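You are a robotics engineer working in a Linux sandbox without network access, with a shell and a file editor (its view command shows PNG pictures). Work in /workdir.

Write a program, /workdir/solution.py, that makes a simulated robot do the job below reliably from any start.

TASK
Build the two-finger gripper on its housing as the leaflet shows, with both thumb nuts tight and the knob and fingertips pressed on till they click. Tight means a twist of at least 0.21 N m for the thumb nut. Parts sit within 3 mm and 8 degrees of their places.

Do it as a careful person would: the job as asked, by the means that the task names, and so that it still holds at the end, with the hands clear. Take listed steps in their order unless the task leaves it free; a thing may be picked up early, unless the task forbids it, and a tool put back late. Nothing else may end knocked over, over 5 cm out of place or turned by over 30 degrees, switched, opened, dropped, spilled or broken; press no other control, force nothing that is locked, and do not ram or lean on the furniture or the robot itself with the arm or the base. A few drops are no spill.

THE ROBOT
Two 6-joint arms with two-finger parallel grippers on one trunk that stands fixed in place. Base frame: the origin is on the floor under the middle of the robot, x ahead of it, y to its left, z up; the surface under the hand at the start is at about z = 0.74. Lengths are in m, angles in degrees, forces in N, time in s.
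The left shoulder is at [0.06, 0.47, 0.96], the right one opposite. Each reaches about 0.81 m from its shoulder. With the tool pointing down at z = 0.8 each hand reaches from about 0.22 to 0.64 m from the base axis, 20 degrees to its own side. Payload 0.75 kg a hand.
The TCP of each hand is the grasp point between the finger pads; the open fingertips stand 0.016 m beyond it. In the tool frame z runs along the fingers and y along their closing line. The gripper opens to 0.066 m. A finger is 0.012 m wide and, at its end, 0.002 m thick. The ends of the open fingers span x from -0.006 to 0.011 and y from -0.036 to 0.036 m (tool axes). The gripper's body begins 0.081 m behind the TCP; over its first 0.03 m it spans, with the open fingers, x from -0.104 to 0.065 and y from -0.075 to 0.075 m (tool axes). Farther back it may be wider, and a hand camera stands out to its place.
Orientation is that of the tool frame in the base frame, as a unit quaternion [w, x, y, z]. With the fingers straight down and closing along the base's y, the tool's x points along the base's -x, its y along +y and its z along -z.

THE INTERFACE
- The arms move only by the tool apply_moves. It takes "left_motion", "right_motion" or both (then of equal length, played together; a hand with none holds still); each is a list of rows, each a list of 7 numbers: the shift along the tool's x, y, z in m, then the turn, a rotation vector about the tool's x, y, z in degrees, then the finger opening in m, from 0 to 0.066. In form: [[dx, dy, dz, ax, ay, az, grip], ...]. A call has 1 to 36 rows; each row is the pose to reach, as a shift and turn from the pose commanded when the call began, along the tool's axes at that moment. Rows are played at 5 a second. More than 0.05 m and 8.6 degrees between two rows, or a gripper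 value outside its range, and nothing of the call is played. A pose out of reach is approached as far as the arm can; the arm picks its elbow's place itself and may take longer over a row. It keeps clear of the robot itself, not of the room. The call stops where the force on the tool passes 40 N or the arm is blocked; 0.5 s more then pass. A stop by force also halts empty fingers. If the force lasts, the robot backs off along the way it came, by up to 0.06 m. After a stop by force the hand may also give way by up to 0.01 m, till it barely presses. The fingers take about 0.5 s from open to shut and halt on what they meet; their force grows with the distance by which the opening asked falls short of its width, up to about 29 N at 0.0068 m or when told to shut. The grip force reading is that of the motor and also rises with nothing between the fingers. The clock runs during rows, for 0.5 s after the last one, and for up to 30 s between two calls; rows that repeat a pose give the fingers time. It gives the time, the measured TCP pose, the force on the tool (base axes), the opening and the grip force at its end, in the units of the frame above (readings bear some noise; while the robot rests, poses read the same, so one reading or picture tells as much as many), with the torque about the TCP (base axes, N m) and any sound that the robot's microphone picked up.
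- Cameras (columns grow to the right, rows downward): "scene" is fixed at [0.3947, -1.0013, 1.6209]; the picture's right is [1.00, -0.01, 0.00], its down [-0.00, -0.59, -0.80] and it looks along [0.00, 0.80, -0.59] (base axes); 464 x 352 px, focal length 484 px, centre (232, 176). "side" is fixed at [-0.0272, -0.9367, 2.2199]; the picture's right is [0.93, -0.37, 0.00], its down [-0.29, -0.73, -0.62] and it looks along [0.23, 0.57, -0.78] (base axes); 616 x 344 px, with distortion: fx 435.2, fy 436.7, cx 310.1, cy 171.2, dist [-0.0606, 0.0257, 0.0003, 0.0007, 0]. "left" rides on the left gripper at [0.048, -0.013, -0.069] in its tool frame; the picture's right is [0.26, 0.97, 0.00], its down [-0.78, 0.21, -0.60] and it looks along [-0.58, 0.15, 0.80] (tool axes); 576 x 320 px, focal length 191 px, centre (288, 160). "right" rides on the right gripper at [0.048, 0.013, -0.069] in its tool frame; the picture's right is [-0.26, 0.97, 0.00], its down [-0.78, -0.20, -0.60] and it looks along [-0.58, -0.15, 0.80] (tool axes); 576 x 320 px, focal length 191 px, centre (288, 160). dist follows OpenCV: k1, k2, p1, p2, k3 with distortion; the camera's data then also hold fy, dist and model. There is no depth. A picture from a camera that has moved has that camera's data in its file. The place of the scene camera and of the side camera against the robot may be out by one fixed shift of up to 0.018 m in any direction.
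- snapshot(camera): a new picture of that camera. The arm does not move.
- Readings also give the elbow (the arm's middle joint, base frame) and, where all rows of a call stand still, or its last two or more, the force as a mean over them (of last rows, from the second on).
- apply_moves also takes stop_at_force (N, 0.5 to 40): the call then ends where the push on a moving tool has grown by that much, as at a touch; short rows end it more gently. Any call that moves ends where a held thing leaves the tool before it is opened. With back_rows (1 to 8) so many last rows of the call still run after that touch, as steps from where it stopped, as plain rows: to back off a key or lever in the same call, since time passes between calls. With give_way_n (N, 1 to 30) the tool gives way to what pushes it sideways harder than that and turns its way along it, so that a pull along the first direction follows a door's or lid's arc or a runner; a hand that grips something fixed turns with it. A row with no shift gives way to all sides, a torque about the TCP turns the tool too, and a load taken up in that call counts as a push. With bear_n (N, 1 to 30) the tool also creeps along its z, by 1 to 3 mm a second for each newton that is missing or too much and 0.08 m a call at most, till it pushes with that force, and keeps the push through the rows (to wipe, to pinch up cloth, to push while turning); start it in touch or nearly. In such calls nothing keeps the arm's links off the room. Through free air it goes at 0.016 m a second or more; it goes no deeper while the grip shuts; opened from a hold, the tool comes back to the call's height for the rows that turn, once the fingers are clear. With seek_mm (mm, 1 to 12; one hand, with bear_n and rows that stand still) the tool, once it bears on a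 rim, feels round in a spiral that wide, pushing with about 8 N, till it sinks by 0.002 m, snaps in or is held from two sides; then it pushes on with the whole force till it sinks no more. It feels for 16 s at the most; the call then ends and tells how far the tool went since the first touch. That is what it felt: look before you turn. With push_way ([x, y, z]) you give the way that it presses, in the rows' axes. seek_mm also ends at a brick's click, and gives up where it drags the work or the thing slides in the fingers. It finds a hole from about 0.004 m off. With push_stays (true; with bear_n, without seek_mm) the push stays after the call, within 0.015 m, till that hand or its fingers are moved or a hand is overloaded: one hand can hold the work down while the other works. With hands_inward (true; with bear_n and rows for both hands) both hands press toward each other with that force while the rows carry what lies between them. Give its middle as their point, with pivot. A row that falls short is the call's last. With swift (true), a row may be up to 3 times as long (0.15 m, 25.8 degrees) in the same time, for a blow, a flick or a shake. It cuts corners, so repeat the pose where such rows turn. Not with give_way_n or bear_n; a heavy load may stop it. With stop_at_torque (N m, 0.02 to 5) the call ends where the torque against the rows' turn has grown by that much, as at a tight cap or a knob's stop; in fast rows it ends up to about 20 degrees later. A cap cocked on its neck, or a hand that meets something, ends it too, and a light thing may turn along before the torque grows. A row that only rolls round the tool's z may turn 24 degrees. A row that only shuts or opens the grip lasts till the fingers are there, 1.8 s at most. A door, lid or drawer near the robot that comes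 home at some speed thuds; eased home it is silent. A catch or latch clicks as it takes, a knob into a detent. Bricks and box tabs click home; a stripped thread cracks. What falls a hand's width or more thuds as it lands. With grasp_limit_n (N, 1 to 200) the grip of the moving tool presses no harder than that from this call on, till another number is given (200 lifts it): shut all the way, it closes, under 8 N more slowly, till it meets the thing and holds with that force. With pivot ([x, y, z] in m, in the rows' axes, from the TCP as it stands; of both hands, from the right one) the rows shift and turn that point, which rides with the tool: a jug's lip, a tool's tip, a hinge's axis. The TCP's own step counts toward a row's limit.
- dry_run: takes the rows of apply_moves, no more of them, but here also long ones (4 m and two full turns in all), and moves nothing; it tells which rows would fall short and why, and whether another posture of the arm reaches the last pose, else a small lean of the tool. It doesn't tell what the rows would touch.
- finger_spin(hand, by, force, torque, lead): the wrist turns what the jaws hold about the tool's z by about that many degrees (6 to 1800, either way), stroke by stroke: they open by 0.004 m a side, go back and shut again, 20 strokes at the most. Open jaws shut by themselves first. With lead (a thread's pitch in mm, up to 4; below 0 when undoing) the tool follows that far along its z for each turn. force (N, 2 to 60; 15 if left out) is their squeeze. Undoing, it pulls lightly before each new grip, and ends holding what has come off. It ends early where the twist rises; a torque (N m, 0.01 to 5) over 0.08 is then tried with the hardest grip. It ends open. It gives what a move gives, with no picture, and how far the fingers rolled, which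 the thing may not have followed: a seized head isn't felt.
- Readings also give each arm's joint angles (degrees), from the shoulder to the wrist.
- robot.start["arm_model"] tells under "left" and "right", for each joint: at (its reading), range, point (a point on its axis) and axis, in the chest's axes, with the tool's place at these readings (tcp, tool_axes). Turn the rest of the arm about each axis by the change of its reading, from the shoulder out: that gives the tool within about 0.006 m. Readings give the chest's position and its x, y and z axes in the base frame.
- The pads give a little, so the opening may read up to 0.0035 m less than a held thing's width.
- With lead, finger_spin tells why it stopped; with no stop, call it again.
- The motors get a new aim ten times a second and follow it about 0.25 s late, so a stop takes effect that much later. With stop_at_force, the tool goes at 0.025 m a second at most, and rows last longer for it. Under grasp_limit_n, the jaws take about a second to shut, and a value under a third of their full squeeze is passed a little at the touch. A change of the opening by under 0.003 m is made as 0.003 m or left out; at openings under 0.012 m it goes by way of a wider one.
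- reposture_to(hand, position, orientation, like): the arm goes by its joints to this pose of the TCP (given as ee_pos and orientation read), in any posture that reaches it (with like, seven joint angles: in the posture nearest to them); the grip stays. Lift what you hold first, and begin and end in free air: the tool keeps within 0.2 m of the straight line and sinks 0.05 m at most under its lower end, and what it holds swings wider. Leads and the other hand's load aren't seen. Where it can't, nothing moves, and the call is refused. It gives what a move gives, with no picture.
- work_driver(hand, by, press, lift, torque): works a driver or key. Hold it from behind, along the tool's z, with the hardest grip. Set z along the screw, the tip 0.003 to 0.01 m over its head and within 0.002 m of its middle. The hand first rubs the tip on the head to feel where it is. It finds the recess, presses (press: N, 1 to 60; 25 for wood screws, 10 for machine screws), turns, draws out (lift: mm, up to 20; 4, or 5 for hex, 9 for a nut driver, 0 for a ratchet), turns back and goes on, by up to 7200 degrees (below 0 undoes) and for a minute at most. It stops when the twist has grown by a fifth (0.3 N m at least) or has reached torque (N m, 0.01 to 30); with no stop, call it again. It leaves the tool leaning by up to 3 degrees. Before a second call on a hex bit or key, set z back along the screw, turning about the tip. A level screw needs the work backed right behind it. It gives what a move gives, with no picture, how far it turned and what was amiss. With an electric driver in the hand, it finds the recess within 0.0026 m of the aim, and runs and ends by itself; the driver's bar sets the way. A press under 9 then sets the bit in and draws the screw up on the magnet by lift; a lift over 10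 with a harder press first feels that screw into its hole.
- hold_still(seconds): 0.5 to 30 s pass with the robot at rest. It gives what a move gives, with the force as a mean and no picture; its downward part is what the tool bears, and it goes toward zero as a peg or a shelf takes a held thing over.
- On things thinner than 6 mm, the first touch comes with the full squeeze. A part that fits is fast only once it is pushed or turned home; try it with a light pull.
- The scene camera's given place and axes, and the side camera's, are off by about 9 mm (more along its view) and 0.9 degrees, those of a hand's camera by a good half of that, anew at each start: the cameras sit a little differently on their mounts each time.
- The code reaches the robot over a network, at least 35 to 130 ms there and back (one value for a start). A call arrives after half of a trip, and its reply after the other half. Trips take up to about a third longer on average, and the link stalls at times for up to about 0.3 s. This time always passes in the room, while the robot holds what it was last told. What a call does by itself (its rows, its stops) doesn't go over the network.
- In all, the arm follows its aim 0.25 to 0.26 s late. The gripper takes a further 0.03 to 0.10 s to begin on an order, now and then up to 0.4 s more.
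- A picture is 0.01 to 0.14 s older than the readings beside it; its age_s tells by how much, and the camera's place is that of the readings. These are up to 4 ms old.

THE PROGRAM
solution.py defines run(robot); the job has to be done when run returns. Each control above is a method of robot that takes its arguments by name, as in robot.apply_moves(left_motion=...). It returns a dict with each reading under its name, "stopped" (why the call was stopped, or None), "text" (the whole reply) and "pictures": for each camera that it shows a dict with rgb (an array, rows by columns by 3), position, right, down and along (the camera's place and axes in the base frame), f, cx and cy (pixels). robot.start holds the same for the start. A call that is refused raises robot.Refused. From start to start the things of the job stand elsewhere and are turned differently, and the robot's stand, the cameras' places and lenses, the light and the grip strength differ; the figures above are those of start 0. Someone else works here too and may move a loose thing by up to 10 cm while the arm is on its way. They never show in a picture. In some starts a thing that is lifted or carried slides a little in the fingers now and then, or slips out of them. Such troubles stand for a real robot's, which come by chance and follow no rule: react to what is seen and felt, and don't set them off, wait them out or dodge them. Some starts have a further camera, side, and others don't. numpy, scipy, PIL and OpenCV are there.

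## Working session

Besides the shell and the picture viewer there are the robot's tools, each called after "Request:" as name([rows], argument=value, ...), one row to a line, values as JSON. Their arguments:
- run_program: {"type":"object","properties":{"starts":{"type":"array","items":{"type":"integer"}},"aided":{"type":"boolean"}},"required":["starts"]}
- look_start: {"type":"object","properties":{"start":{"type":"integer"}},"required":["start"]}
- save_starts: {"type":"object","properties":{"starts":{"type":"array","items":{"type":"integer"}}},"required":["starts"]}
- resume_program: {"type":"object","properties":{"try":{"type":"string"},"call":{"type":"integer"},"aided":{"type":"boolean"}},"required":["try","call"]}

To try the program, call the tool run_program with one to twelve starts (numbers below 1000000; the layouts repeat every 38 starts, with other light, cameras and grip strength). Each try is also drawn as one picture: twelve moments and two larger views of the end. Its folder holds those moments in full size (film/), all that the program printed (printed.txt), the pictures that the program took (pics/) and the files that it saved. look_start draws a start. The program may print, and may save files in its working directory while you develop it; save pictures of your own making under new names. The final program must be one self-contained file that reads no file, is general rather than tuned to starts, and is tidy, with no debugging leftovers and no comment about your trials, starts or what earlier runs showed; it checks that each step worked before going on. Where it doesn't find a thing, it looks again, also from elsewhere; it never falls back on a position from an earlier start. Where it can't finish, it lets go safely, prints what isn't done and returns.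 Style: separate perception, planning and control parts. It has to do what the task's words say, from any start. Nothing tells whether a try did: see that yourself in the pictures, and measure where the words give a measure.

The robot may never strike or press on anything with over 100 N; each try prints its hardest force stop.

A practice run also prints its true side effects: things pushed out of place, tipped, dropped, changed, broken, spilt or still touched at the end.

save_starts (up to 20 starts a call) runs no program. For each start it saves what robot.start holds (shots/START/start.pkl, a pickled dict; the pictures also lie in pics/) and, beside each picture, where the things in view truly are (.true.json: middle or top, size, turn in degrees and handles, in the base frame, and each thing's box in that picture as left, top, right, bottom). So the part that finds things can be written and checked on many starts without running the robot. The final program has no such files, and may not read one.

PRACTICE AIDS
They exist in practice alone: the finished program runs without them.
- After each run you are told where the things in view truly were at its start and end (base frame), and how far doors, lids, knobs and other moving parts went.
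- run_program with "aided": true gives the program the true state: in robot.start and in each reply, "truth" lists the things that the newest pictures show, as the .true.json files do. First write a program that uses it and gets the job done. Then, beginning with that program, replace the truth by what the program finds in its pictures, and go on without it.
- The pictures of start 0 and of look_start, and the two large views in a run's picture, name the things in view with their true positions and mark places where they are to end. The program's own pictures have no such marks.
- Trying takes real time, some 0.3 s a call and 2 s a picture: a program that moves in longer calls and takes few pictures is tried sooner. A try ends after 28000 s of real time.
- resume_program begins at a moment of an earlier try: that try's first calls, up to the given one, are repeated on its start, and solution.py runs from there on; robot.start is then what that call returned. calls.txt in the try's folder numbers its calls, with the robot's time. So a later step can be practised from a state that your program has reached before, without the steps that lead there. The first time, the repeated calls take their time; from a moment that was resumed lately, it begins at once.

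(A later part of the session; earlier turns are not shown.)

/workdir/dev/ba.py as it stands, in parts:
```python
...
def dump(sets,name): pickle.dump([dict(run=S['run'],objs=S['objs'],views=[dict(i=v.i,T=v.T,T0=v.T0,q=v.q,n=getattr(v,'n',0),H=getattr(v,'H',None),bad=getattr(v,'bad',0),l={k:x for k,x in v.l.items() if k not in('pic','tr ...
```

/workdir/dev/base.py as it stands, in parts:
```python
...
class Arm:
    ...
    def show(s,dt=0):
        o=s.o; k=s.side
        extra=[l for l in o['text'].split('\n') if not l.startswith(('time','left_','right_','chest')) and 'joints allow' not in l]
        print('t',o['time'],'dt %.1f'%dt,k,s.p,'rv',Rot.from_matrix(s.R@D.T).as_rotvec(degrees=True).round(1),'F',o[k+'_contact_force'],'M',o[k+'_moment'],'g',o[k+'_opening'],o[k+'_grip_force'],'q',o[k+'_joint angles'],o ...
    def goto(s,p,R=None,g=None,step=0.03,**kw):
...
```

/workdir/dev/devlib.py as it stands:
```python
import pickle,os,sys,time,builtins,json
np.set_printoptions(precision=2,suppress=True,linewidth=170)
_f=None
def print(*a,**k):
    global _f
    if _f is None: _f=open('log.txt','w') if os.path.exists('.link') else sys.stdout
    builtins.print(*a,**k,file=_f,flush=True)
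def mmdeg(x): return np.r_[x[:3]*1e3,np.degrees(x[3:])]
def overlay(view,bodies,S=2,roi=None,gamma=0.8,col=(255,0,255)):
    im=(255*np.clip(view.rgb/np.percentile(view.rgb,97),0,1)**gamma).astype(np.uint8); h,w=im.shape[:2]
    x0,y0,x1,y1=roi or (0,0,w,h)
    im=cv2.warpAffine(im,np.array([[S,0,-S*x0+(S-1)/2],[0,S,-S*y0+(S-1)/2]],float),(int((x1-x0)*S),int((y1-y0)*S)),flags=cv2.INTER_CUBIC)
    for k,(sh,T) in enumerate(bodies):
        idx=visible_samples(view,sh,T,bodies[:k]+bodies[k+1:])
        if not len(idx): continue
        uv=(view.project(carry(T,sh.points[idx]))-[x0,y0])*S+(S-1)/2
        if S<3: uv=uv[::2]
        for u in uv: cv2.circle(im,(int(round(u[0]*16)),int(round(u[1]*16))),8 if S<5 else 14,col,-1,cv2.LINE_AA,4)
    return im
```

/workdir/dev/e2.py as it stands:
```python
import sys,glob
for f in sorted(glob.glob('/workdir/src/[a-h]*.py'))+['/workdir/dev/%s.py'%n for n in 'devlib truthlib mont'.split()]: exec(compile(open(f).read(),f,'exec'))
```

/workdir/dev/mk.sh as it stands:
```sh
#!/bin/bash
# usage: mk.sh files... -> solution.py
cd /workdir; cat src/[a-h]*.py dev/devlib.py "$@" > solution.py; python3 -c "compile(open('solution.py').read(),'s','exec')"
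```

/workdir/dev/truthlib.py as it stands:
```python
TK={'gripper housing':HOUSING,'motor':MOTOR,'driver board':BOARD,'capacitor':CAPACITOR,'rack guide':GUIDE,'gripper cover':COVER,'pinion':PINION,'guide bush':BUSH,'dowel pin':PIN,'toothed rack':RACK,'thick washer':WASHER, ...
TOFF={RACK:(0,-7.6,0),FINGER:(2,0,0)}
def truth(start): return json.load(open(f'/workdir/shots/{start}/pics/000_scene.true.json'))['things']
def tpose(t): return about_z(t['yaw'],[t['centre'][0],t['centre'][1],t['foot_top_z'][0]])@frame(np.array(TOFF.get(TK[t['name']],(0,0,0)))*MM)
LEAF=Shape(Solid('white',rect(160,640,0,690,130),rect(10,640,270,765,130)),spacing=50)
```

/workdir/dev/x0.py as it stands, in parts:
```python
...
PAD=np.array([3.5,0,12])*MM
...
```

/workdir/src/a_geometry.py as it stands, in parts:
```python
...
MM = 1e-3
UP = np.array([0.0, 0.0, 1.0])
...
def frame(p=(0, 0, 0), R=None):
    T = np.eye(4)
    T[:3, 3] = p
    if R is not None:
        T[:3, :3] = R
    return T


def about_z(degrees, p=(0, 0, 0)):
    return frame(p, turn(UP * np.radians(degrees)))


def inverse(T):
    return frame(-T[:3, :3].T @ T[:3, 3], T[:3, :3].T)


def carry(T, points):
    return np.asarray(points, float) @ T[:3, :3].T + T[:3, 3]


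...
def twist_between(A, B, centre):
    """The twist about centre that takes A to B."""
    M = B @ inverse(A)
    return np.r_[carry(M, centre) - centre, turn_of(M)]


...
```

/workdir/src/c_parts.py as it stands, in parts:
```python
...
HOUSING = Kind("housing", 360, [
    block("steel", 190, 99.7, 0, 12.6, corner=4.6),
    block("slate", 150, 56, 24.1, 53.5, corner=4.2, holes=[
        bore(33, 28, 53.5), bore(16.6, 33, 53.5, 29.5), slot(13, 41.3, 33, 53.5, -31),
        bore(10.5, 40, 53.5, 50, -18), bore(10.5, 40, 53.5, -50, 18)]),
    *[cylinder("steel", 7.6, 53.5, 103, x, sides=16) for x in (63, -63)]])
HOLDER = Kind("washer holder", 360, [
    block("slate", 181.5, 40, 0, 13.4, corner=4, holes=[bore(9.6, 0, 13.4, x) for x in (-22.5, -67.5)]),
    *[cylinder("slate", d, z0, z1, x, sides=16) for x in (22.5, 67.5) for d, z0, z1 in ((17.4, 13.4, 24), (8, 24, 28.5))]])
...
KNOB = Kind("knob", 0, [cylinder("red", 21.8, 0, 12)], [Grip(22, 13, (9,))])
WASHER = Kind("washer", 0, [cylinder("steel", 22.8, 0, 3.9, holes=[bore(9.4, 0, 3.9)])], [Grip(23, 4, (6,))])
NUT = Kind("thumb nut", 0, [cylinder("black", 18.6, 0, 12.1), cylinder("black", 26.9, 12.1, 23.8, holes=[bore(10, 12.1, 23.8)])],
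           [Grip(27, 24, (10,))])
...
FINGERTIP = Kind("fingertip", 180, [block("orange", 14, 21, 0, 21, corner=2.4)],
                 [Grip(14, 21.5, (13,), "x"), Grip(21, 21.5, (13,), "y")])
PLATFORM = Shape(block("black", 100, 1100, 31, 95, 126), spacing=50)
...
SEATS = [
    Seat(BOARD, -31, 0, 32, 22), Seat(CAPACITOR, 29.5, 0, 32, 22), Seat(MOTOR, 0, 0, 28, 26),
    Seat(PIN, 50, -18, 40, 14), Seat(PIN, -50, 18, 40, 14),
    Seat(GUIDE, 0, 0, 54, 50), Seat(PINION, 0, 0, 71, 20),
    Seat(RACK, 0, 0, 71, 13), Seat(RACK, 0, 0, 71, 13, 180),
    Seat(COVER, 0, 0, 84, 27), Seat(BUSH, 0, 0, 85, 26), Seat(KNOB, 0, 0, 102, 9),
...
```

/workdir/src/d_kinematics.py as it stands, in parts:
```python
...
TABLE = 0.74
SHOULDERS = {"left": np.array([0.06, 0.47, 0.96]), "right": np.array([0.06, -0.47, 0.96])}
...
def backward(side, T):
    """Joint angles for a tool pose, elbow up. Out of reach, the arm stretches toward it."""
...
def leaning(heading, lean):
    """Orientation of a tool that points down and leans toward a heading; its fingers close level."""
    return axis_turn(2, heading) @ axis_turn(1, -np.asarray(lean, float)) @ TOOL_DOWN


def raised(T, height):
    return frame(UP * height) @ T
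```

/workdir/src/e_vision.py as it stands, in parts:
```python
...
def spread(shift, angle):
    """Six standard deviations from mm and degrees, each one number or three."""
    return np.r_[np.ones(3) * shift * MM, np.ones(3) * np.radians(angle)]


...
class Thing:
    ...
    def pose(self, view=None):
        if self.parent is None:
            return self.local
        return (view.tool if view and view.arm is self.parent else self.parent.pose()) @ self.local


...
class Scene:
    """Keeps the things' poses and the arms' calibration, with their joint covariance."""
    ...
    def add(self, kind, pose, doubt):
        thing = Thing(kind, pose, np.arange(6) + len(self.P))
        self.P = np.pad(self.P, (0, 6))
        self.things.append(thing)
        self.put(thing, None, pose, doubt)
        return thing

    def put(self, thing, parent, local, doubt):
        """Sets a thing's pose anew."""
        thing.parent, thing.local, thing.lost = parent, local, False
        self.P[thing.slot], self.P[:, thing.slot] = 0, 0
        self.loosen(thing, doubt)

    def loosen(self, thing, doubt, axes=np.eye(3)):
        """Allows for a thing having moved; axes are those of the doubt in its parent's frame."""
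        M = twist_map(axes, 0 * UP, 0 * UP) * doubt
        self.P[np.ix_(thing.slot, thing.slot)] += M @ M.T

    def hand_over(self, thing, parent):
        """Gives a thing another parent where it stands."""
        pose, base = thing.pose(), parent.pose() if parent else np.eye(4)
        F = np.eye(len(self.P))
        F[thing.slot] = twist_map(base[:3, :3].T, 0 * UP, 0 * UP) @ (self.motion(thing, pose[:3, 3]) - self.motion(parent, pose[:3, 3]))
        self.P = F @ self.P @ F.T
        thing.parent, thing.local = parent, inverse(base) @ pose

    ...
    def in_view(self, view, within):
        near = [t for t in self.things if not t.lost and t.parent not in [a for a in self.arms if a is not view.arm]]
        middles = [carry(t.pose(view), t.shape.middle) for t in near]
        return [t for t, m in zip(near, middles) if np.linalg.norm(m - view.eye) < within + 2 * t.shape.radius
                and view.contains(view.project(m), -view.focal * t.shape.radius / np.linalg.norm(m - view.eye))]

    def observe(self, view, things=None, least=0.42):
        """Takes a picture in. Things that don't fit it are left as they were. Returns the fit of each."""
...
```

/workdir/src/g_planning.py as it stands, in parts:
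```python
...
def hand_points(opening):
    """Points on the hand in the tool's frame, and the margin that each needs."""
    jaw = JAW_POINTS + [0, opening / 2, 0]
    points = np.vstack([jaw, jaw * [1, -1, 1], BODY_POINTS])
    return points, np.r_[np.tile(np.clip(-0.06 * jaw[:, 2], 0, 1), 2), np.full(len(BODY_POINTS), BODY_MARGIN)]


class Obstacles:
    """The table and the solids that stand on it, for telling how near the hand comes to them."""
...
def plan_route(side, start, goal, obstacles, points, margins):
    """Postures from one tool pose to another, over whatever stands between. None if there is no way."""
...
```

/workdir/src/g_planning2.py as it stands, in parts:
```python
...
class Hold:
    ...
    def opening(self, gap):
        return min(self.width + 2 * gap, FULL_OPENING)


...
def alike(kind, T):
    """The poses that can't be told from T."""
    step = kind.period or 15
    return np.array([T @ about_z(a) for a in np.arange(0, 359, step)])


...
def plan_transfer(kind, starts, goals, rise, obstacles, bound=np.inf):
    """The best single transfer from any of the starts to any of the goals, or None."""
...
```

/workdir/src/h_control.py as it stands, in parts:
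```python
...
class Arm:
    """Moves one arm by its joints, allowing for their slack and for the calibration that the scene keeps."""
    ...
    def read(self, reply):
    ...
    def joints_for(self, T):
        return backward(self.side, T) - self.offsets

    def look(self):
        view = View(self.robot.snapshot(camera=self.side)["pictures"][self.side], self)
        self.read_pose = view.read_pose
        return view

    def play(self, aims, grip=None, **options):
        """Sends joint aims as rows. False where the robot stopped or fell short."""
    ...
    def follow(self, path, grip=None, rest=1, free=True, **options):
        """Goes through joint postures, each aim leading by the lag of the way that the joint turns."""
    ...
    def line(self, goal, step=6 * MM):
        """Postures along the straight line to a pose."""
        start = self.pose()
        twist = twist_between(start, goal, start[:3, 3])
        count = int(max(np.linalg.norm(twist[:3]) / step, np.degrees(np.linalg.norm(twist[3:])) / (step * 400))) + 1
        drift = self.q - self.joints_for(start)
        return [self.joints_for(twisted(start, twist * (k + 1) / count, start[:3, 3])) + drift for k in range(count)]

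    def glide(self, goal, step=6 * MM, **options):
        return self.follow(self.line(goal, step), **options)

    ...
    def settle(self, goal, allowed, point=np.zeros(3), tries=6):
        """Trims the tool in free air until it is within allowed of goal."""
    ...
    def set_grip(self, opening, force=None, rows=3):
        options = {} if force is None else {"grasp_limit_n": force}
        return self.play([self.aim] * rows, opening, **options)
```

```bash
cd /workdir; sed -i 's/\[Grip(23, 4, (6,))\]/[Grip(23, 4, (4.5,))]/' src/c_parts.py; cat > dev/j1.py <<'EOF'


class Cell:
    """The robot's arms and what is known of the things before it."""

    def __init__(self, robot):
        self.arms = {side: Arm(robot, side) for side in SHOULDERS}
        self.scene = Scene(list(self.arms.values()))
        self.fixtures = [(PLATFORM, frame(TABLE * UP))]
        self.parked = set()

    def obstacles(self, but=()):
        return Obstacles(self.fixtures + [(t.shape, t.pose()) for t in self.scene.things
                                          if t not in but and not t.lost and not isinstance(t.parent, Arm)])

    def see(self, arm, things=None, tag=''):
        view = arm.look()
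        T0 = view.T.copy()
        fits = self.scene.observe(view, things)
        print('  see', tag, mmdeg(twist_between(T0, view.T, T0[:3, 3])), ' '.join('%s %.2f' % (t.kind.name[:5] if isinstance(t, Thing) else t, f.quality) for t, f in fits.items() if f.seen > 5))
        record(self, view, tag)
        return fits

    def outline(self, arm):
        points, margins = hand_points(arm.grip)
        for thing in self.scene.things:
            if thing.parent is arm:
                load = carry(thing.local, thing.shape.points[::7])
                points, margins = np.vstack([points, load]), np.r_[margins, np.zeros(len(load))]
        return points, margins

    def travel(self, arm, goal, opening=None):
        if opening is not None:
            arm.grip = opening
        route = plan_route(arm.side, arm.pose(), goal, self.obstacles(), *self.outline(arm))
        if route is None:
            raise Setback("no free way for the hand")
        self.parked.discard(arm)
        if not arm.follow([q - arm.offsets for q in route], swift=True, rest=2):
            print('travel stopped', arm.reply['text'][-300:])
        print('  travel', arm.side, len(route), 'err', mmdeg(arm.error(goal, PAD)))

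    def park(self, arm):
        if arm not in self.parked:
            self.travel(arm, frame([0.30, SHOULDERS[arm.side][1], 1.03], leaning(0, 10)))
            self.parked.add(arm)

    def use(self, side):
        """The arm of that side, once the other is out of its way."""
        for arm in self.arms.values():
            if arm.side != side:
                self.park(arm)
        return self.arms[side]

    def align(self, arm, goal, point, allowed, tag='', tries=4):
        """Looks and trims until the tool is at the pose that goal() gives."""
        for k in range(tries):
            self.see(arm, tag=tag)
            error = arm.error(goal(), point)
            print('  align', tag, mmdeg(error))
            if (np.abs(error) < allowed).all():
                return True
            arm.settle(goal(), 0.7 * allowed, point)
            if np.abs(error[:3]).max() < 1.5 * MM:
                break
        print('  aligned', mmdeg(arm.error(goal(), point)))
        return False


class Setback(Exception):
    """A step did not go as planned."""


class Job:
    def __init__(self, cell):
        self.cell, self.scene = cell, cell.scene

    def take(self, part, plan):
        cell, hold = self.cell, plan.hold
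        arm = cell.use(plan.side)
        part.local = part.local @ inverse(part.pose()) @ plan.start

        def goal(height):
            return lambda: raised(part.pose() @ hold.local, height)

        cell.travel(arm, goal(HOVER)(), hold.opening(8 * MM))
        cell.see(arm, tag='hover')
        arm.glide(goal(HOVER - 10 * MM)())
        print('  glide', mmdeg(arm.error(goal(HOVER - 10 * MM)(), PAD)))
        arm.glide(goal(4 * MM)(), grip=hold.opening(6 * MM))
        print('  glide', mmdeg(arm.error(goal(4 * MM)(), PAD)))
        cell.see(arm, tag='near')
        arm.glide(goal(0)(), step=2 * MM)
        print('  glide', mmdeg(arm.error(goal(0)(), PAD)))
        arm.settle(goal(0)(), spread([0.7, 0.7, 1.0], 1.0), PAD)
        print('  settled', mmdeg(arm.error(goal(0)(), PAD)))
        arm.set_grip(0, hold.grip.force)
        print('  closed', arm.opening * 1e3, arm.reply[arm.side + '_grip_force'], mmdeg(arm.error(goal(0)(), PAD)))
        self.scene.hand_over(part, arm)
        self.centre(part, hold)
        before = part.local.copy()
        arm.glide(raised(arm.pose(), HOVER))
        cell.see(arm, tag='lifted')
        print('  in hand', mmdeg(twist_between(before, part.local, PAD)), 'opening', arm.opening * 1e3)
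        return arm

    def centre(self, part, hold):
        """The closing fingers have drawn the part to their middle."""
        pad = carry(part.local @ hold.local, PAD)
        part.local = frame([0, -pad[1], 0]) @ part.local
        self.scene.loosen(part, spread([0.4, 0.4, 0.3], [0.7, 1.0, 1.0 if part.kind.period else 0.01]))

    def fit(self, part, seat, plan, arm):
        cell = self.cell
        variant = inverse(self.housing.pose()) @ plan.goal

        def goal(height):
            return lambda: self.housing.pose() @ raised(variant, height) @ inverse(part.local)

        foot = part.local[:3, 3]
        before = part.local.copy()
        cell.travel(arm, goal(seat.entry + 16 * MM)())
        cell.see(arm, tag='over')
        print('  in hand', mmdeg(twist_between(before, part.local, PAD)), 'opening', arm.opening * 1e3)
        for h in (10, 5):
            arm.glide(goal(seat.entry + h * MM)(), step=3 * MM)
            print('  glide', mmdeg(arm.error(goal(seat.entry + h * MM)(), foot)))
        cell.align(arm, goal(seat.entry + 4 * MM), foot, spread([0.4, 0.4, 1.5], 0.6), 'entry')
        height = self.lower(arm, goal(0)(), foot)
        cell.see(arm, tag='down')
        print('  DOWN', seat.kind.name, mmdeg(twist_between(self.housing.pose() @ variant, part.pose(), part.pose()[:3, 3])))
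        arm.set_grip(plan.hold.opening(2.5 * MM), 200)
        self.scene.hand_over(part, self.housing)
        self.scene.put(part, self.housing, variant, spread([0.3, 0.3, 3], [0.5, 0.5, 1 if part.kind.period else 0.01]))
        arm.glide(raised(arm.pose(), HOVER))
        cell.see(arm, tag='left')
        print('  SEATED', seat.kind.name, mmdeg(twist_between(variant, part.local, variant[:3, 3])))

    def lower(self, arm, seated, point, beyond=6 * MM):
        start = arm.pose()
        z0, q0, aim0 = carry(start, point)[2], arm.q.copy(), None
        depth = z0 - carry(seated, point)[2]
        sent, out = 0, []
        drift = arm.q - arm.joints_for(start)
        first = arm.joints_for(raised(start, -2 * MM)) + drift
        arm.follow([first], rest=1)
        base, aim0, qb = arm.pose(), arm.aim.copy(), arm.joints_for(arm.pose())
        stalled, last = 0, carry(base, point)[2]
        while stalled < 7 * MM and last > z0 - depth - beyond:
            aims = [aim0 + arm.joints_for(raised(base, -sent - k * MM)) - qb for k in (1.5, 3)]
            sent += 3 * MM
            ok = arm.play(aims)
            z = carry(arm.pose(), point)[2]
            stalled = max(stalled + 3 * MM - (last - z) - 0.5 * MM, 0)
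            last = z
            e = arm.error(seated, point)
            out.append('%.1f(%.1f,%.1f)%.0f' % (-e[2] * 1e3, -e[0] * 1e3, -e[1] * 1e3, arm.force[2]))
            if not ok:
                print(arm.reply['text'][-300:])
                break
        print('  lower', ' '.join(out), sound(arm.reply))
        return last - (z0 - depth)

    def install(self, seat):
        parts = [t for t in self.scene.things if t.kind is seat.kind and t.parent is None]
        goals = alike(seat.kind, self.housing.pose() @ seat.local)
        plans = [(plan_transfer(seat.kind, alike(seat.kind, p.pose()), goals, seat.entry + 16 * MM, self.cell.obstacles([p])), p) for p in parts]
        plans = [p for p in plans if p[0]]
        if not plans:
            plan, part = self.restage(seat, parts, goals)
        else:
            plan, part = min(plans, key=lambda p: p[0].cost)
        print('INSTALL', seat.kind.name, plan.side, 'lean', plan.hold.lean, 'w', plan.hold.width, 'cost %.1f' % plan.cost)
        arm = self.take(part, plan)
        self.fit(part, seat, plan, arm)
EOF
cat > dev/rec.py <<'EOF'
LOG=[]
def record(cell,v,tag):
    LOG.append(dict(tag=tag,side=v.arm.side,jpg=cv2.imencode('.png',v.rgb)[1],T=v.T.copy(),tool=v.tool.copy(),q=v.q,g=v.opening,read=v.read_pose,things=[(t.kind.name,t.pose(v),isinstance(t.parent,Arm)) for t in cell.scene.things if not t.lost]))
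def savelog(): pickle.dump(LOG,open('log.pkl','wb'))
def sound(r): return ' '.join(l for l in r['text'].split('\n') if 'sound' in l or 'click' in l or 'heard' in l)
def start_no(): return int(os.getcwd().rsplit('start',1)[1].split('_')[0])
def from_truth(cell):
    for t in truth(start_no()):
        k=TK[t['name']]; cell.scene.add(k,tpose(t),spread([.5,.5,.05],[.02,.02,.5 if k.period else .01]))
    if start_no()==15:
        for k,x,y,a in [(KNOB,.2725,-.1782,0),(NUT,.4913,-.191,0),(FINGERTIP,.4622,-.2442,91),(FINGERTIP,.3048,-.0479,121),(HOLDER,.2266,.1204,-74)]: cell.scene.add(k,about_z(a,[x,y,.74]),spread([1,1,.05],[.02,.02,2 if k.period else .01]))
    cell.fixtures.append((LEAF,frame([0,0,.74])))
EOF
cat > dev/r1.py <<'EOF'
def run(robot):
    cell=Cell(robot); from_truth(cell); job=Job(cell); job.housing=[t for t in cell.scene.things if t.kind is HOUSING][0]
    try:
        for side in('right','left'):
            arm=cell.use(side); c=job.housing.pose()[:3,3]; s=SHOULDERS[side]; h=np.degrees(np.arctan2(*(c-s)[1::-1]))
            for dh,back,z in((0,.04,.94),(50,.03,.92),(-50,.03,.90)):
                R=leaning(h+dh,10); cell.travel(arm,frame(np.r_[c[:2],z]+back*R[:,0]*[1,1,0],R),.066); cell.see(arm,cell.scene.in_view(cell.last(arm),.3) if 0 else [job.housing],'cal')
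        for seat in SEATS[:5]: job.install(seat)
    except Exception:
        import traceback; print(traceback.format_exc())
    savelog()
EOF
dev/mk.sh dev/truthlib.py dev/rec.py dev/j1.py dev/r1.py
```

```text
(no output)
```

Request:
run_program(starts=[15])

```text
start 15: the program ran to its end; ended at 318 s after 264 calls; force stops 0; side effects: none; picture: runs/015_start15/film.png
truly, at the start (base frame, m): gripper housing middle [0.396, 0.038, 0.792], turned -90.0 degrees; motor middle [0.288, 0.251, 0.772], turned -118.0 degrees; driver board middle [0.36, 0.454, 0.756], turned -9.0 degrees; capacitor middle [0.199, 0.27, 0.756], turned -19.0 degrees; rack guide middle [0.333, 0.349, 0.755], turned -9.0 degrees; gripper cover middle [0.479, 0.238, 0.744], turned -98.0 degrees; pinion middle [0.395, 0.205, 0.76], turned 32.0 degrees; guide bush middle [0.494, 0.038, 0.748], turned 177.0 degrees; dowel pin middle [0.28, -0.113, 0.753], turned -48.0 degrees; toothed rack middle [0.251, -0.041, 0.76], turned 89.0 degrees; thick washer middle [0.233, 0.099, 0.766], turned -74.0 degrees; gripper finger middle [0.196, -0.106, 0.772], turned -82.0 degrees; dowel pin middle [0.315, 0.057, 0.753], turned 16.0 degrees; toothed rack middle [0.412, -0.12, 0.76], turned -154.0 degrees; thick washer middle [0.246, 0.055, 0.766], turned -74.0 degrees; gripper finger middle [0.561, -0.343, 0.772], turned 4.0 degrees
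truly, at the end (base frame, m): gripper housing middle [0.396, 0.038, 0.792], turned -90.0 degrees; motor middle [0.392, 0.052, 0.816], turned -138.0 degrees; driver board middle [0.397, 0.08, 0.8], turned -89.0 degrees; capacitor middle [0.403, 0.01, 0.802], turned 46.0 degrees; rack guide middle [0.333, 0.349, 0.755], turned -9.0 degrees; gripper cover middle [0.479, 0.238, 0.744], turned -98.0 degrees; pinion middle [0.395, 0.205, 0.76], turned 32.0 degrees; guide bush middle [0.494, 0.038, 0.748], turned 177.0 degrees; dowel pin middle [0.415, 0.086, 0.819], turned -32.0 degrees; toothed rack middle [0.251, -0.041, 0.76], turned 89.0 degrees; thick washer middle [0.233, 0.099, 0.766], turned -74.0 degrees; gripper finger middle [0.196, -0.106, 0.772], turned -82.0 degrees; dowel pin middle [0.378, -0.012, 0.794], turned 34.0 degrees; toothed rack middle [0.412, -0.12, 0.76], turned -154.0 degrees; thick washer middle [0.246, 0.055, 0.766], turned -74.0 degrees; gripper finger middle [0.561, -0.343, 0.772], turned 4.0 degrees
```

```bash
cd /workdir; grep -v '^  see' runs/015_start15/log.txt | cut -c1-260; grep '^  see' runs/015_start15/log.txt | head -24 | cut -c1-200
```

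```text
  travel left 10 err [ 0.28 -0.28 -0.36  0.58  1.59 -0.06]
  travel right 5 err [-1.61 -0.52 -0.69 -0.3   0.39 -0.05]
  travel right 3 err [-0.53 -1.05  0.81  0.08  0.05  0.02]
  travel right 6 err [-0.75  0.34  0.69  0.15  0.41 -0.04]
  travel right 19 err [ 3.74 -0.85  0.23 -1.46  1.47 -0.  ]
  travel left 14 err [ 0.6   1.86  3.09 -0.81  0.48 -0.2 ]
  travel left 3 err [ 0.27 -0.57  0.25 -0.17  0.03  0.14]
  travel left 6 err [ 0.83 -0.14  1.28  0.16 -0.21  0.24]
INSTALL driver board left lean 0 w 0.04 cost 3.2
  travel left 12 err [ 0.33  6.68 -0.89  0.87  0.27  0.32]
  glide [ 0.74 -1.79  1.5   0.2  -0.1  -0.27]
  glide [-0.63 -0.91 -0.14 -0.01  0.17 -0.31]
  glide [ 0.34  1.61 -0.08  0.32  0.11  0.02]
  settled [0.05 0.46 0.5  0.11 0.24 0.83]
  closed 38.9 24.7 [0.15 0.38 0.6  0.11 0.24 0.48]
  in hand [ 0.32 -0.17  0.3   0.    0.15  0.19] opening 38.9
  travel left 17 err [-4.13 -4.46 -2.21 -0.74  1.02 -0.97]
  in hand [ 0.16 -0.04 -0.24  0.23  0.08  0.18] opening 38.9
  glide [-1.56 -0.73  0.24 -0.25  0.2   0.17]
  glide [ 1.35 -0.01  1.06  0.09 -0.3  -0.59]
  align entry [ 1.64  1.25  0.09  0.03 -0.48 -0.55]
  align entry [ 0.33  1.6   0.41 -0.34 -0.19  0.  ]
  align entry [ 2.35  0.4  -1.12 -0.23 -0.49 -0.08]
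  align entry [ 0.27  0.59 -1.29 -0.09  0.    0.05]
  aligned [-0.56  0.7  -1.35  0.18  0.31  0.09]
  lower 26.4(0.7,-3.0)2 23.6(0.3,-3.1)3 23.0(0.3,-3.2)8 22.9(0.8,-3.8)13 22.5(2.0,-5.0)18 
  DOWN driver board [ 1.08 -5.57 22.69 -1.17 -0.78 -0.63]
  SEATED driver board [ 0.1  -0.2   2.64  0.22  0.16  0.5 ]
INSTALL capacitor left lean -15 w 0.016 cost 5.7
  travel left 14 err [-1.34 -0.39 -1.01  0.39  0.58 -0.39]
  glide [ 0.97  0.19  0.13  0.02 -0.24  0.03]
  glide [-0.63  0.04 -0.62 -0.2   0.01  0.16]
  glide [ 0.69  0.69  0.43 -0.08  0.11 -0.06]
  settled [ 0.69  0.69  0.43 -0.08  0.11 -0.06]
  closed 14.4 24.6 [ 2.    0.82  1.23  0.29 -0.06  0.13]
  in hand [ 1.03 -0.08  0.34 -0.04 -0.77  0.02] opening 14.8
  travel left 13 err [ 2.14 -0.98  9.58 -0.87 -0.6  -0.03]
  in hand [ 0.12 -0.12 -0.08 -0.1   0.1  -0.01] opening 14.8
  glide [-0.45 -0.84  2.89 -0.53 -0.03  0.54]
  glide [ 1.08 -0.14  2.28 -0.12 -0.4   0.04]
  align entry [ 1.62 -0.34  1.53  0.1  -0.41 -0.02]
  align entry [-0.53 -2.28  0.25 -0.05  0.1  -0.  ]
  align entry [ 0.09 -1.07  0.94  0.31  0.17 -0.13]
  aligned [ 2.66  0.39  1.31 -0.31 -0.32  0.12]
  lower 22.9(-4.5,0.0)8 22.9(-3.7,-0.6)12 22.8(-3.2,-1.2)14 
  DOWN capacitor [-3.51 -0.73 22.59 -0.34  0.68 -0.07]
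  SEATED capacitor [-0.02 -0.1   0.99  0.16 -0.02  0.  ]
INSTALL motor left lean 0 w 0.032 cost 0.3
  travel left 11 err [-0.14 -0.34 -2.15  0.54  0.1   0.11]
  glide [-0.02 -0.96  0.81 -0.16  0.22 -0.04]
  glide [ 0.57  1.06  0.96 -0.05 -0.38  0.2 ]
  glide [-0.14 -0.78  0.27  0.05  0.07 -0.17]
  settled [ 0.61 -0.3   0.95 -0.15  0.16  0.3 ]
  closed 31.099999999999998 25.4 [ 0.03  0.39  0.57 -0.05  0.11  0.29]
  in hand [ 0.6  -0.04  0.09 -0.1  -0.25 -0.01] opening 31.099999999999998
  travel left 13 err [-2.92 -0.89 10.14 -0.53 -0.27 -0.04]
  in hand [ 0.13 -0.   -0.05 -0.01 -0.01 -0.01] opening 31.099999999999998
  glide [ 2.47 -3.25  7.08 -0.76 -0.37 -0.4 ]
  glide [-0.96  1.31 -2.77  0.31  0.31  0.26]
  align entry [-0.84  2.3  -3.98  0.24  0.32  0.25]
  align entry [-1.87  2.24 -1.44  0.27  0.48  0.06]
  align entry [-1.95  1.05 -1.    0.06  0.25 -0.16]
  align entry [-1.32  1.5   0.31  0.09  0.24 -0.05]
  aligned [ 0.15  0.87 -0.79 -0.01 -0.08  0.05]
  lower 29.7(1.0,-3.6)1 27.0(1.0,-4.0)1 26.0(1.1,-4.0)13 25.9(1.4,-4.1)14 25.9(2.0,-5.1)15 
  DOWN motor [ 1.68 -5.2  26.05 -0.82 -0.63 -0.03]
  SEATED motor [0. 0. 0. 0. 0. 0.]
INSTALL dowel pin left lean 8 w 0.01 cost 1.1
  travel left 6 err [ 2.28 -1.35  1.63  0.26  0.07 -0.32]
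  glide [ 0.53 -2.4   1.95 -0.28 -0.18 -0.18]
  glide [-1.45  1.31 -1.39  0.23  0.17  0.19]
  glide [ 0.24 -0.71 -0.29 -0.12 -0.05 -0.33]
  settled [-0.28 -0.15 -0.8  -0.19 -0.14 -0.24]
  closed 8.9 25.3 [-0.32  0.24 -0.78 -0.15 -0.31 -0.39]
  in hand [ 0.18 -0.02  0.02  0.07 -0.4  -0.01] opening 8.9
  travel left 6 err [ 0.04 -1.55  7.88 -0.87 -0.63 -0.12]
  in hand [ 0.08  0.01 -0.03 -0.   -0.09 -0.01] opening 8.9
  glide [ 0.68 -1.64 -0.28  0.12  0.05  0.04]
  glide [-2.31  3.22 -7.25  0.52  0.39 -0.11]
  align entry [-2.48  4.11 -8.57  0.51  0.39 -0.13]
  align entry [-0.18  4.42 -1.7   0.9   0.08 -0.01]
  align entry [ 0.51 -1.84  3.13 -0.39 -0.07 -0.35]
  align entry [-1.51  2.8  -2.77  0.52  0.14 -0.13]
  aligned [-0.14  0.02  1.49  0.04  0.2   0.2 ]
  lower 13.3(0.1,-0.5)1 13.2(0.2,-0.6)2 13.1(0.3,-0.7)5 
  DOWN dowel pin [ 0.6  -1.45 13.14 -0.27 -0.39 -0.31]
  SEATED dowel pin [-0.05  0.02  1.08 -0.02 -0.05  0.  ]
INSTALL dowel pin left lean 15 w 0.01 cost 6.0
  travel left 4 err [-2.2  -0.76 -2.3  -0.1   0.11 -0.25]
  glide [-0.64 -0.61 -0.77  0.07  0.04  0.1 ]
  glide [0.51 0.08 0.45 0.5  0.03 0.29]
  glide [ 1.13 -4.34  5.14 -1.   -0.01 -0.22]
  settled [-0.35  0.08  0.82 -0.39 -0.12 -0.31]
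  closed 8.9 25.9 [-0.34  0.08  0.92 -0.39 -0.12 -0.31]
  in hand [ 0.7   0.14  0.06  0.16 -0.75 -0.01] opening 8.9
  travel left 12 err [ 3.39 -3.86 -2.23  0.29 -0.15 -0.42]
  in hand [ 0.08 -0.01  0.02  0.   -0.18  0.  ] opening 8.9
  glide [ 0.21  2.58 -1.08  0.31  0.19  0.07]
  glide [-1.33  3.64 -5.74  0.67  0.53  0.35]
  align entry [-1.39  4.17 -7.37  0.63  0.46  0.32]
  align entry [ 0.63 -0.7   1.51 -0.52 -0.35 -0.03]
  align entry [-2.32 -1.82 -1.24  0.05 -0.14  0.03]
  align entry [-0.64  1.11 -1.59 -0.32 -0.13  0.  ]
  aligned [ 0.69 -1.66 -0.31 -0.06 -0.25  0.05]
  lower 14.7(0.3,1.5)15 13.8(1.5,0.2)16 12.7(2.3,-0.7)16 9.3(2.4,-0.8)18 9.2(2.7,-1.2)20 9.1(3.3,-1.7)22 
  DOWN dowel pin [ 3.39 -2.43  9.49 -0.72 -0.61  0.37]
  SEATED dowel pin [-0.23  0.18  0.21 -0.19 -0.24  0.  ]
  see cal [ 12.19 -10.21  -2.31   0.27   2.57   0.28] 0 0.85 1 0.85 housi 0.66
  see cal [ 0.92  0.08 -0.62 -0.08 -0.17  0.09] 0 0.76 1 0.84 housi 0.72
  see cal [-0.76  0.76  0.21  0.21  0.09  0.05] 0 0.84 1 0.86 housi 0.63
  see cal [-3.06  1.18 -3.92  1.9  -1.66 -0.72] 0 0.86 1 0.85 housi 0.70
  see cal [ 0.7   0.06  0.18 -0.02  0.07 -0.09] 0 0.86 1 0.86 housi 0.67
  see cal [ 0.25 -0.12  0.01  0.13  0.13  0.07] 0 0.86 1 0.85 housi 0.74
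  see hover [-1.67 -0.71  0.41 -0.1  -0.01  0.18] 0 0.86 1 0.85 drive 0.67 rack  0.71
  see near [-0.41 -0.21  0.3   0.03 -0.11  0.04] 0 0.86 1 0.85 drive 0.67 rack  0.66
  see lifted [ 0.01 -0.08  0.16  0.04 -0.03  0.01] 0 0.86 1 0.86 drive 0.69 rack  0.71 cover 0.21
  see over [ 0.99  0.63 -1.    0.23 -0.03  0.06] 0 0.85 1 0.84 housi 0.73 drive 0.66 guide 0.73 rack 0.70 dowel 0.73 rack 0.72 washe 0.74 washe 0.80
  see entry [ 0.33  0.1  -0.02  0.    0.05  0.03] 0 0.86 1 0.85 housi 0.74 drive 0.67 guide 0.72 rack 0.66 dowel 0.72 rack 0.68 washe 0.72
  see entry [ 0.2   0.03 -0.03  0.03  0.04  0.01] 0 0.86 1 0.85 housi 0.74 drive 0.65 guide 0.73 rack 0.79 dowel 0.72 rack 0.70 washe 0.72
  see entry [ 0.11 -0.07 -0.02  0.    0.02 -0.  ] 0 0.86 1 0.85 housi 0.73 drive 0.67 guide 0.73 rack 0.79 dowel 0.70 rack 0.68 washe 0.73
  see entry [ 0.08 -0.07 -0.02  0.01  0.02 -0.  ] 0 0.86 1 0.85 housi 0.73 drive 0.67 guide 0.74 rack 0.76 dowel 0.71 rack 0.70 washe 0.71
  see down [ 0.01  0.05  0.02  0.01  0.03 -0.  ] 0 0.86 1 0.85 housi 0.72 drive 0.69 guide 0.72 rack 0.50 dowel 0.70 rack 0.70 washe 0.72
  see left [ 0.05 -0.08  0.01 -0.02  0.01 -0.01] 0 0.84 1 0.85 housi 0.71 drive 0.43 guide 0.74 rack 0.45 dowel 0.71 rack 0.71 washe 0.72
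  see hover [-0.79  1.32 -0.44  0.11 -0.21  0.18] 0 0.86 1 0.85 housi 0.03 motor 0.67 capac 0.71 rack  0.67 cover 0.85 washe 0.82 dowel 0.03 washe 0.60
  see near [-0.07  0.19  0.05  0.01 -0.02  0.  ] 0 0.86 1 0.85 motor 0.67 capac 0.59 rack  0.38 washe 0.41
  see lifted [-0.04  0.12 -0.01  0.03 -0.    0.03] 0 0.86 1 0.85 housi 0.42 motor 0.64 capac 0.81 rack  0.57 washe 0.79 dowel 0.78 washe 0.59
  see over [ 0.09 -0.79  0.93 -0.32 -0.13 -0.03] 0 0.75 1 0.62 housi 0.73 drive 0.61 capac 0.66 cover 0.78 rack 0.63 washe 0.72 dowel 0.73 washe 0.74 finge 0.26 washe 0.78
  see entry [-0.22 -0.27 -0.06  0.   -0.01 -0.03] 0 0.76 1 0.62 housi 0.73 drive 0.61 capac 0.63 cover 0.78 rack 0.61 washe 0.74 dowel 0.75 washe 0.72 finge 0.24 washe 0.77
  see entry [-0.04 -0.13 -0.   -0.01 -0.01 -0.01] 0 0.76 1 0.63 housi 0.73 drive 0.60 capac 0.66 cover 0.78 rack 0.62 washe 0.74 dowel 0.73 washe 0.71 finge 0.25 washe 0.77
  see entry [-0.03  0.03  0.03  0.02 -0.   -0.01] 0 0.77 1 0.63 housi 0.73 drive 0.60 capac 0.67 cover 0.78 rack 0.61 washe 0.73 dowel 0.73 washe 0.71 finge 0.25 washe 0.77
  see down [-0.02 -0.02 -0.02  0.01 -0.01 -0.  ] 0 0.74 1 0.64 housi 0.71 drive 0.62 capac 0.66 cover 0.78 rack 0.63 washe 0.72 dowel 0.74 washe 0.73 finge 0.24 washe 0.77
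```

```bash
cd /workdir; cat > dev/r2.py <<'EOF'
def run(robot):
    rng=np.random.default_rng(start_no()); D=[]
    for side in ('left','right'):
        arm=Arm(robot,side); sg=1 if side=='left' else -1
        for p,h,l in (((.40,.08*sg,.93),-50*sg,0),((.50,.0,.92),-45*sg,22),((.30,.35*sg,.9),20,0)):
            T=frame(p,leaning(h,l)); qx=Rotation.from_matrix(T[:3,:3]).as_quat()
            try:
                r=robot.reposture_to(hand=side,position=list(p),orientation=[float(qx[3]),*map(float,qx[:3])])
            except Exception as e: print('refused',e); continue
            arm.read(r); arm.aim=backward(side,T); print(side,p,'lag',arm.q-arm.aim,'aim',arm.aim,r['text'][:0]); 
            if len(D)==0: print(r['text'])
            home=arm.aim.copy(); way=np.sign(rng.normal(size=6)); seq=[dict(t=r['time'],aims=[arm.aim.copy()],q=arm.q.copy(),pose=arm.read_pose.copy(),F=arm.force,M=arm.moment,raw=np.array(r[side+'_joint angles'])[[0,1,3,4,5,6]]*arm.signs)]
            for k in range(70):
                way=np.where(rng.random(6)<0.2,-way,way); way=np.where(np.abs(arm.aim-home)>[2,4,3,2,2,2],-np.sign(arm.aim-home),way)
                step=way*rng.choice([0,0.1,0.25,0.5,1.0],6)*[.6,1.6,1.2,.7,.8,.7]*(rng.random()>0.15)
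                aims=[arm.aim+step]*int(rng.choice([1,1,2,5]))
                ok=arm.play(aims); r=arm.reply
                if not ok: print('stop',r['text'][-300:])
                seq.append(dict(t=r['time'],aims=aims,q=arm.q.copy(),pose=arm.read_pose.copy(),F=arm.force,M=arm.moment,raw=np.array(r[side+'_joint angles'])[[0,1,3,4,5,6]]*arm.signs))
            D.append((side,seq))
        T=frame((.3,.47*sg,1.03),leaning(0,10)); qx=Rotation.from_matrix(T[:3,:3]).as_quat(); robot.reposture_to(hand=side,position=list(map(float,T[:3,3])),orientation=[float(qx[3]),*map(float,qx[:3])])
    pickle.dump(D,open('sysid.pkl','wb'))
EOF
dev/mk.sh dev/truthlib.py dev/rec.py dev/r2.py
```

```text
(no output)
```

Request:
run_program(starts=[15,4])

```text
start 15: the program ran to its end; ended at 477 s after 428 calls; force stops 0; side effects: none; picture: runs/016_start15/film.png
truly, at the start (base frame, m): gripper housing middle [0.396, 0.038, 0.792], turned -90.0 degrees; motor middle [0.288, 0.251, 0.772], turned -118.0 degrees; driver board middle [0.36, 0.454, 0.756], turned -9.0 degrees; capacitor middle [0.199, 0.27, 0.756], turned -19.0 degrees; rack guide middle [0.333, 0.349, 0.755], turned -9.0 degrees; gripper cover middle [0.479, 0.238, 0.744], turned -98.0 degrees; pinion middle [0.395, 0.205, 0.76], turned 32.0 degrees; guide bush middle [0.494, 0.038, 0.748], turned 177.0 degrees; dowel pin middle [0.28, -0.113, 0.753], turned -48.0 degrees; toothed rack middle [0.251, -0.041, 0.76], turned 89.0 degrees; thick washer middle [0.233, 0.099, 0.766], turned -74.0 degrees; gripper finger middle [0.196, -0.106, 0.772], turned -82.0 degrees; dowel pin middle [0.315, 0.057, 0.753], turned 16.0 degrees; toothed rack middle [0.412, -0.12, 0.76], turned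 -154.0 degrees; thick washer middle [0.246, 0.055, 0.766], turned -74.0 degrees; gripper finger middle [0.561, -0.343, 0.772], turned 4.0 degrees
truly, at the end (base frame, m): gripper housing middle [0.396, 0.038, 0.792], turned -90.0 degrees; motor middle [0.288, 0.251, 0.772], turned -118.0 degrees; driver board middle [0.36, 0.454, 0.756], turned -9.0 degrees; capacitor middle [0.199, 0.27, 0.756], turned -19.0 degrees; rack guide middle [0.333, 0.349, 0.755], turned -9.0 degrees; gripper cover middle [0.479, 0.238, 0.744], turned -98.0 degrees; pinion middle [0.395, 0.205, 0.76], turned 32.0 degrees; guide bush middle [0.494, 0.038, 0.748], turned 177.0 degrees; dowel pin middle [0.28, -0.113, 0.753], turned -48.0 degrees; toothed rack middle [0.251, -0.041, 0.76], turned 89.0 degrees; thick washer middle [0.233, 0.099, 0.766], turned -74.0 degrees; gripper finger middle [0.196, -0.106, 0.772], turned -82.0 degrees; dowel pin middle [0.315, 0.057, 0.753], turned 16.0 degrees; toothed rack middle [0.412, -0.12, 0.76], turned -154.0 degrees; thick washer middle [0.246, 0.055, 0.766], turned -74.0 degrees; gripper finger middle [0.561, -0.343, 0.772], turned 4.0 degrees

start 4: the program ran to its end; ended at 441 s after 428 calls; force stops 0; side effects: none; picture: runs/016_start4/film.png
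truly, at the start (base frame, m): gripper housing middle [0.38, -0.055, 0.792], turned 86.0 degrees; motor middle [0.401, 0.367, 0.772], turned -4.0 degrees; driver board middle [0.343, 0.096, 0.756], turned 62.0 degrees; capacitor middle [0.596, 0.313, 0.756], turned 61.0 degrees; rack guide middle [0.309, 0.222, 0.755], turned 57.0 degrees; gripper cover middle [0.519, 0.253, 0.744], turned -95.0 degrees; pinion middle [0.571, -0.398, 0.76], turned -103.0 degrees; guide bush middle [0.468, -0.15, 0.748], turned 36.0 degrees; dowel pin middle [0.577, 0.036, 0.753], turned -47.0 degrees; toothed rack middle [0.245, -0.166, 0.76], turned 124.0 degrees; thick washer middle [0.242, -0.017, 0.766], turned -101.0 degrees; gripper finger middle [0.295, -0.375, 0.772], turned 71.0 degrees; dowel pin middle [0.369, 0.41, 0.753], turned 25.0 degrees; toothed rack middle [0.39, -0.251, 0.76], turned 77.0 degrees; thick washer middle [0.233, -0.062, 0.766], turned -101.0 degrees; gripper finger middle [0.218, -0.347, 0.772], turned -6.0 degrees
truly, at the end (base frame, m): gripper housing middle [0.38, -0.055, 0.792], turned 86.0 degrees; motor middle [0.401, 0.367, 0.772], turned -4.0 degrees; driver board middle [0.343, 0.096, 0.756], turned 62.0 degrees; capacitor middle [0.596, 0.313, 0.756], turned 61.0 degrees; rack guide middle [0.309, 0.222, 0.755], turned 57.0 degrees; gripper cover middle [0.519, 0.253, 0.744], turned -95.0 degrees; pinion middle [0.571, -0.398, 0.76], turned -103.0 degrees; guide bush middle [0.468, -0.15, 0.748], turned 36.0 degrees; dowel pin middle [0.577, 0.036, 0.753], turned -47.0 degrees; toothed rack middle [0.245, -0.166, 0.76], turned 124.0 degrees; thick washer middle [0.242, -0.017, 0.766], turned -101.0 degrees; gripper finger middle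 [0.295, -0.375, 0.772], turned 71.0 degrees; dowel pin middle [0.369, 0.41, 0.753], turned 25.0 degrees; toothed rack middle [0.39, -0.251, 0.76], turned 77.0 degrees; thick washer middle [0.233, -0.062, 0.766], turned -101.0 degrees; gripper finger middle [0.218, -0.347, 0.772], turned -6.0 degrees
```

```bash
cd /workdir; cut -c1-400 runs/016_start15/log.txt; grep lag runs/016_start4/log.txt; cat > dev/t14.py <<'EOF'
exec(open('/workdir/dev/e2.py').read())
D=pickle.load(open('runs/016_start15/sysid.pkl','rb'))
im=np.full((3*330,6*310,3),255,np.uint8)
for r,(side,seq) in enumerate(D[:3]):
    A=np.array([s['aims'][-1] for s in seq]); Q=np.array([s['q'] for s in seq]); n=np.array([len(s['aims']) for s in seq])
    for j in range(6):
        dq=np.diff(Q[:,j]); e=(A-Q)[1:,j]; pre=A[1:,j]-Q[:-1,j]
        o=np.array([j*310+155,r*330+165]); sx=50 if j==1 else 90
        cv2.line(im,(o[0]-150,o[1]),(o[0]+150,o[1]),(200,200,200)); 
        for g in np.arange(-3,3.1,.5): cv2.line(im,(int(o[0]+g*sx),o[1]-4),(int(o[0]+g*sx),o[1]+4),(0,0,0)) if abs(g*sx)<150 else 0
        cv2.line(im,(o[0],o[1]-150),(o[0],o[1]+150),(200,200,200))
        for a,b,m in zip(pre,dq,n[1:]): cv2.circle(im,(int(o[0]+a*sx),int(o[1]-b*sx*1.5)),2,{1:(255,0,0),2:(0,160,0),5:(0,0,255)}[m],-1)
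cv2.imwrite('v/m.png',im[...,::-1])
EOF
python3 dev/t14.py
```

```text
left (0.4, 0.08, 0.93) lag [-0.19  0.28  0.68 -0.    0.38 -0.48] aim [-48.92  34.78  63.36   0.    81.86   1.08] 
time: 1.4
left_ee_pos: [0.3958, 0.0822, 0.924]
left_orientation: [-0.01, 0.419, 0.908, 0.003]
left_contact_force: [-5.6, 6.1, -0.6]
left_moment: [0.14, 0.13, 0.0]
left_opening: 0.0659
left_grip_force: 0.1
left_joint angles: [49.1, 35.1, 0.0, 64.0, 0.0, 82.2, -0.6]
left_elbow: [0.2049, 0.303, 1.171]
right_ee_pos: [0.3302, -0.1282, 1.0268]
right_orientation: [-0.004, 0.0, 1.0, -0.005]
right_contact_force: [-0.4, -0.8, -1.0]
right_moment: [0.1, -0.06, 0.0]
right_opening: 0.0659
right_grip_force: 0.1
right_joint angles: [51.7, 15.7, 0.0, 75.5, 0.0, 89.6, 51.6]
right_elbow: [0.1461, -0.361, 1.2329]
chest position: [-0.0001, -0.0002, 0.96]
chest axes: [[1.0, 0.0, 0.0], [0.0, 1.0, 0.0], [0.0, 0.0, 1.0]]
left (0.5, 0.0, 0.92) lag [-0.08  0.44  0.63 -0.07  0.73  0.31] aim [-47.14  50.26  39.83   0.86  67.92  -2.31] 
left (0.3, 0.35, 0.9) lag [-0.12  1.53 -0.07  0.01  0.19  0.47] aim [-26.57  -7.89 131.42   0.    56.47 -46.57] 
right (0.4, -0.08, 0.93) lag [0.16 0.23 0.97 0.09 0.31 0.18] aim [48.92 34.78 63.36  0.   81.86 -1.08] 
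right (0.5, 0.0, 0.92) lag [-0.22  0.35  1.07  0.07  0.46 -0.31] aim [47.14 50.26 39.83 -0.86 67.92  2.31] 
right (0.3, -0.35, 0.9) lag [ 0.12  1.69 -0.49  0.09  0.25 -0.37] aim [ 26.57  -7.89 131.42   0.    56.47   6.57] 
left (0.4, 0.08, 0.93) lag [-0.2   0.27  0.86 -0.01  0.48 -0.38] aim [-48.92  34.78  63.36   0.    81.86   1.08] 
left (0.5, 0.0, 0.92) lag [-0.27  0.51  0.7   0.14  0.72  0.01] aim [-47.14  50.26  39.83   0.86  67.92  -2.31] 
left (0.3, 0.35, 0.9) lag [-0.21  1.67 -0.27  0.21  0.17  0.27] aim [-26.57  -7.89 131.42   0.    56.47 -46.57] 
right (0.4, -0.08, 0.93) lag [ 0.07  0.08  0.78 -0.01  0.19  0.08] aim [48.92 34.78 63.36  0.   81.86 -1.08] 
right (0.5, 0.0, 0.92) lag [ 0.1   0.33  0.93 -0.03  0.54 -0.21] aim [47.14 50.26 39.83 -0.86 67.92  2.31] 
right (0.3, -0.35, 0.9) lag [ 0.11  1.74 -0.39 -0.02  0.48 -0.17] aim [ 26.57  -7.89 131.42   0.    56.47   6.57] 
```

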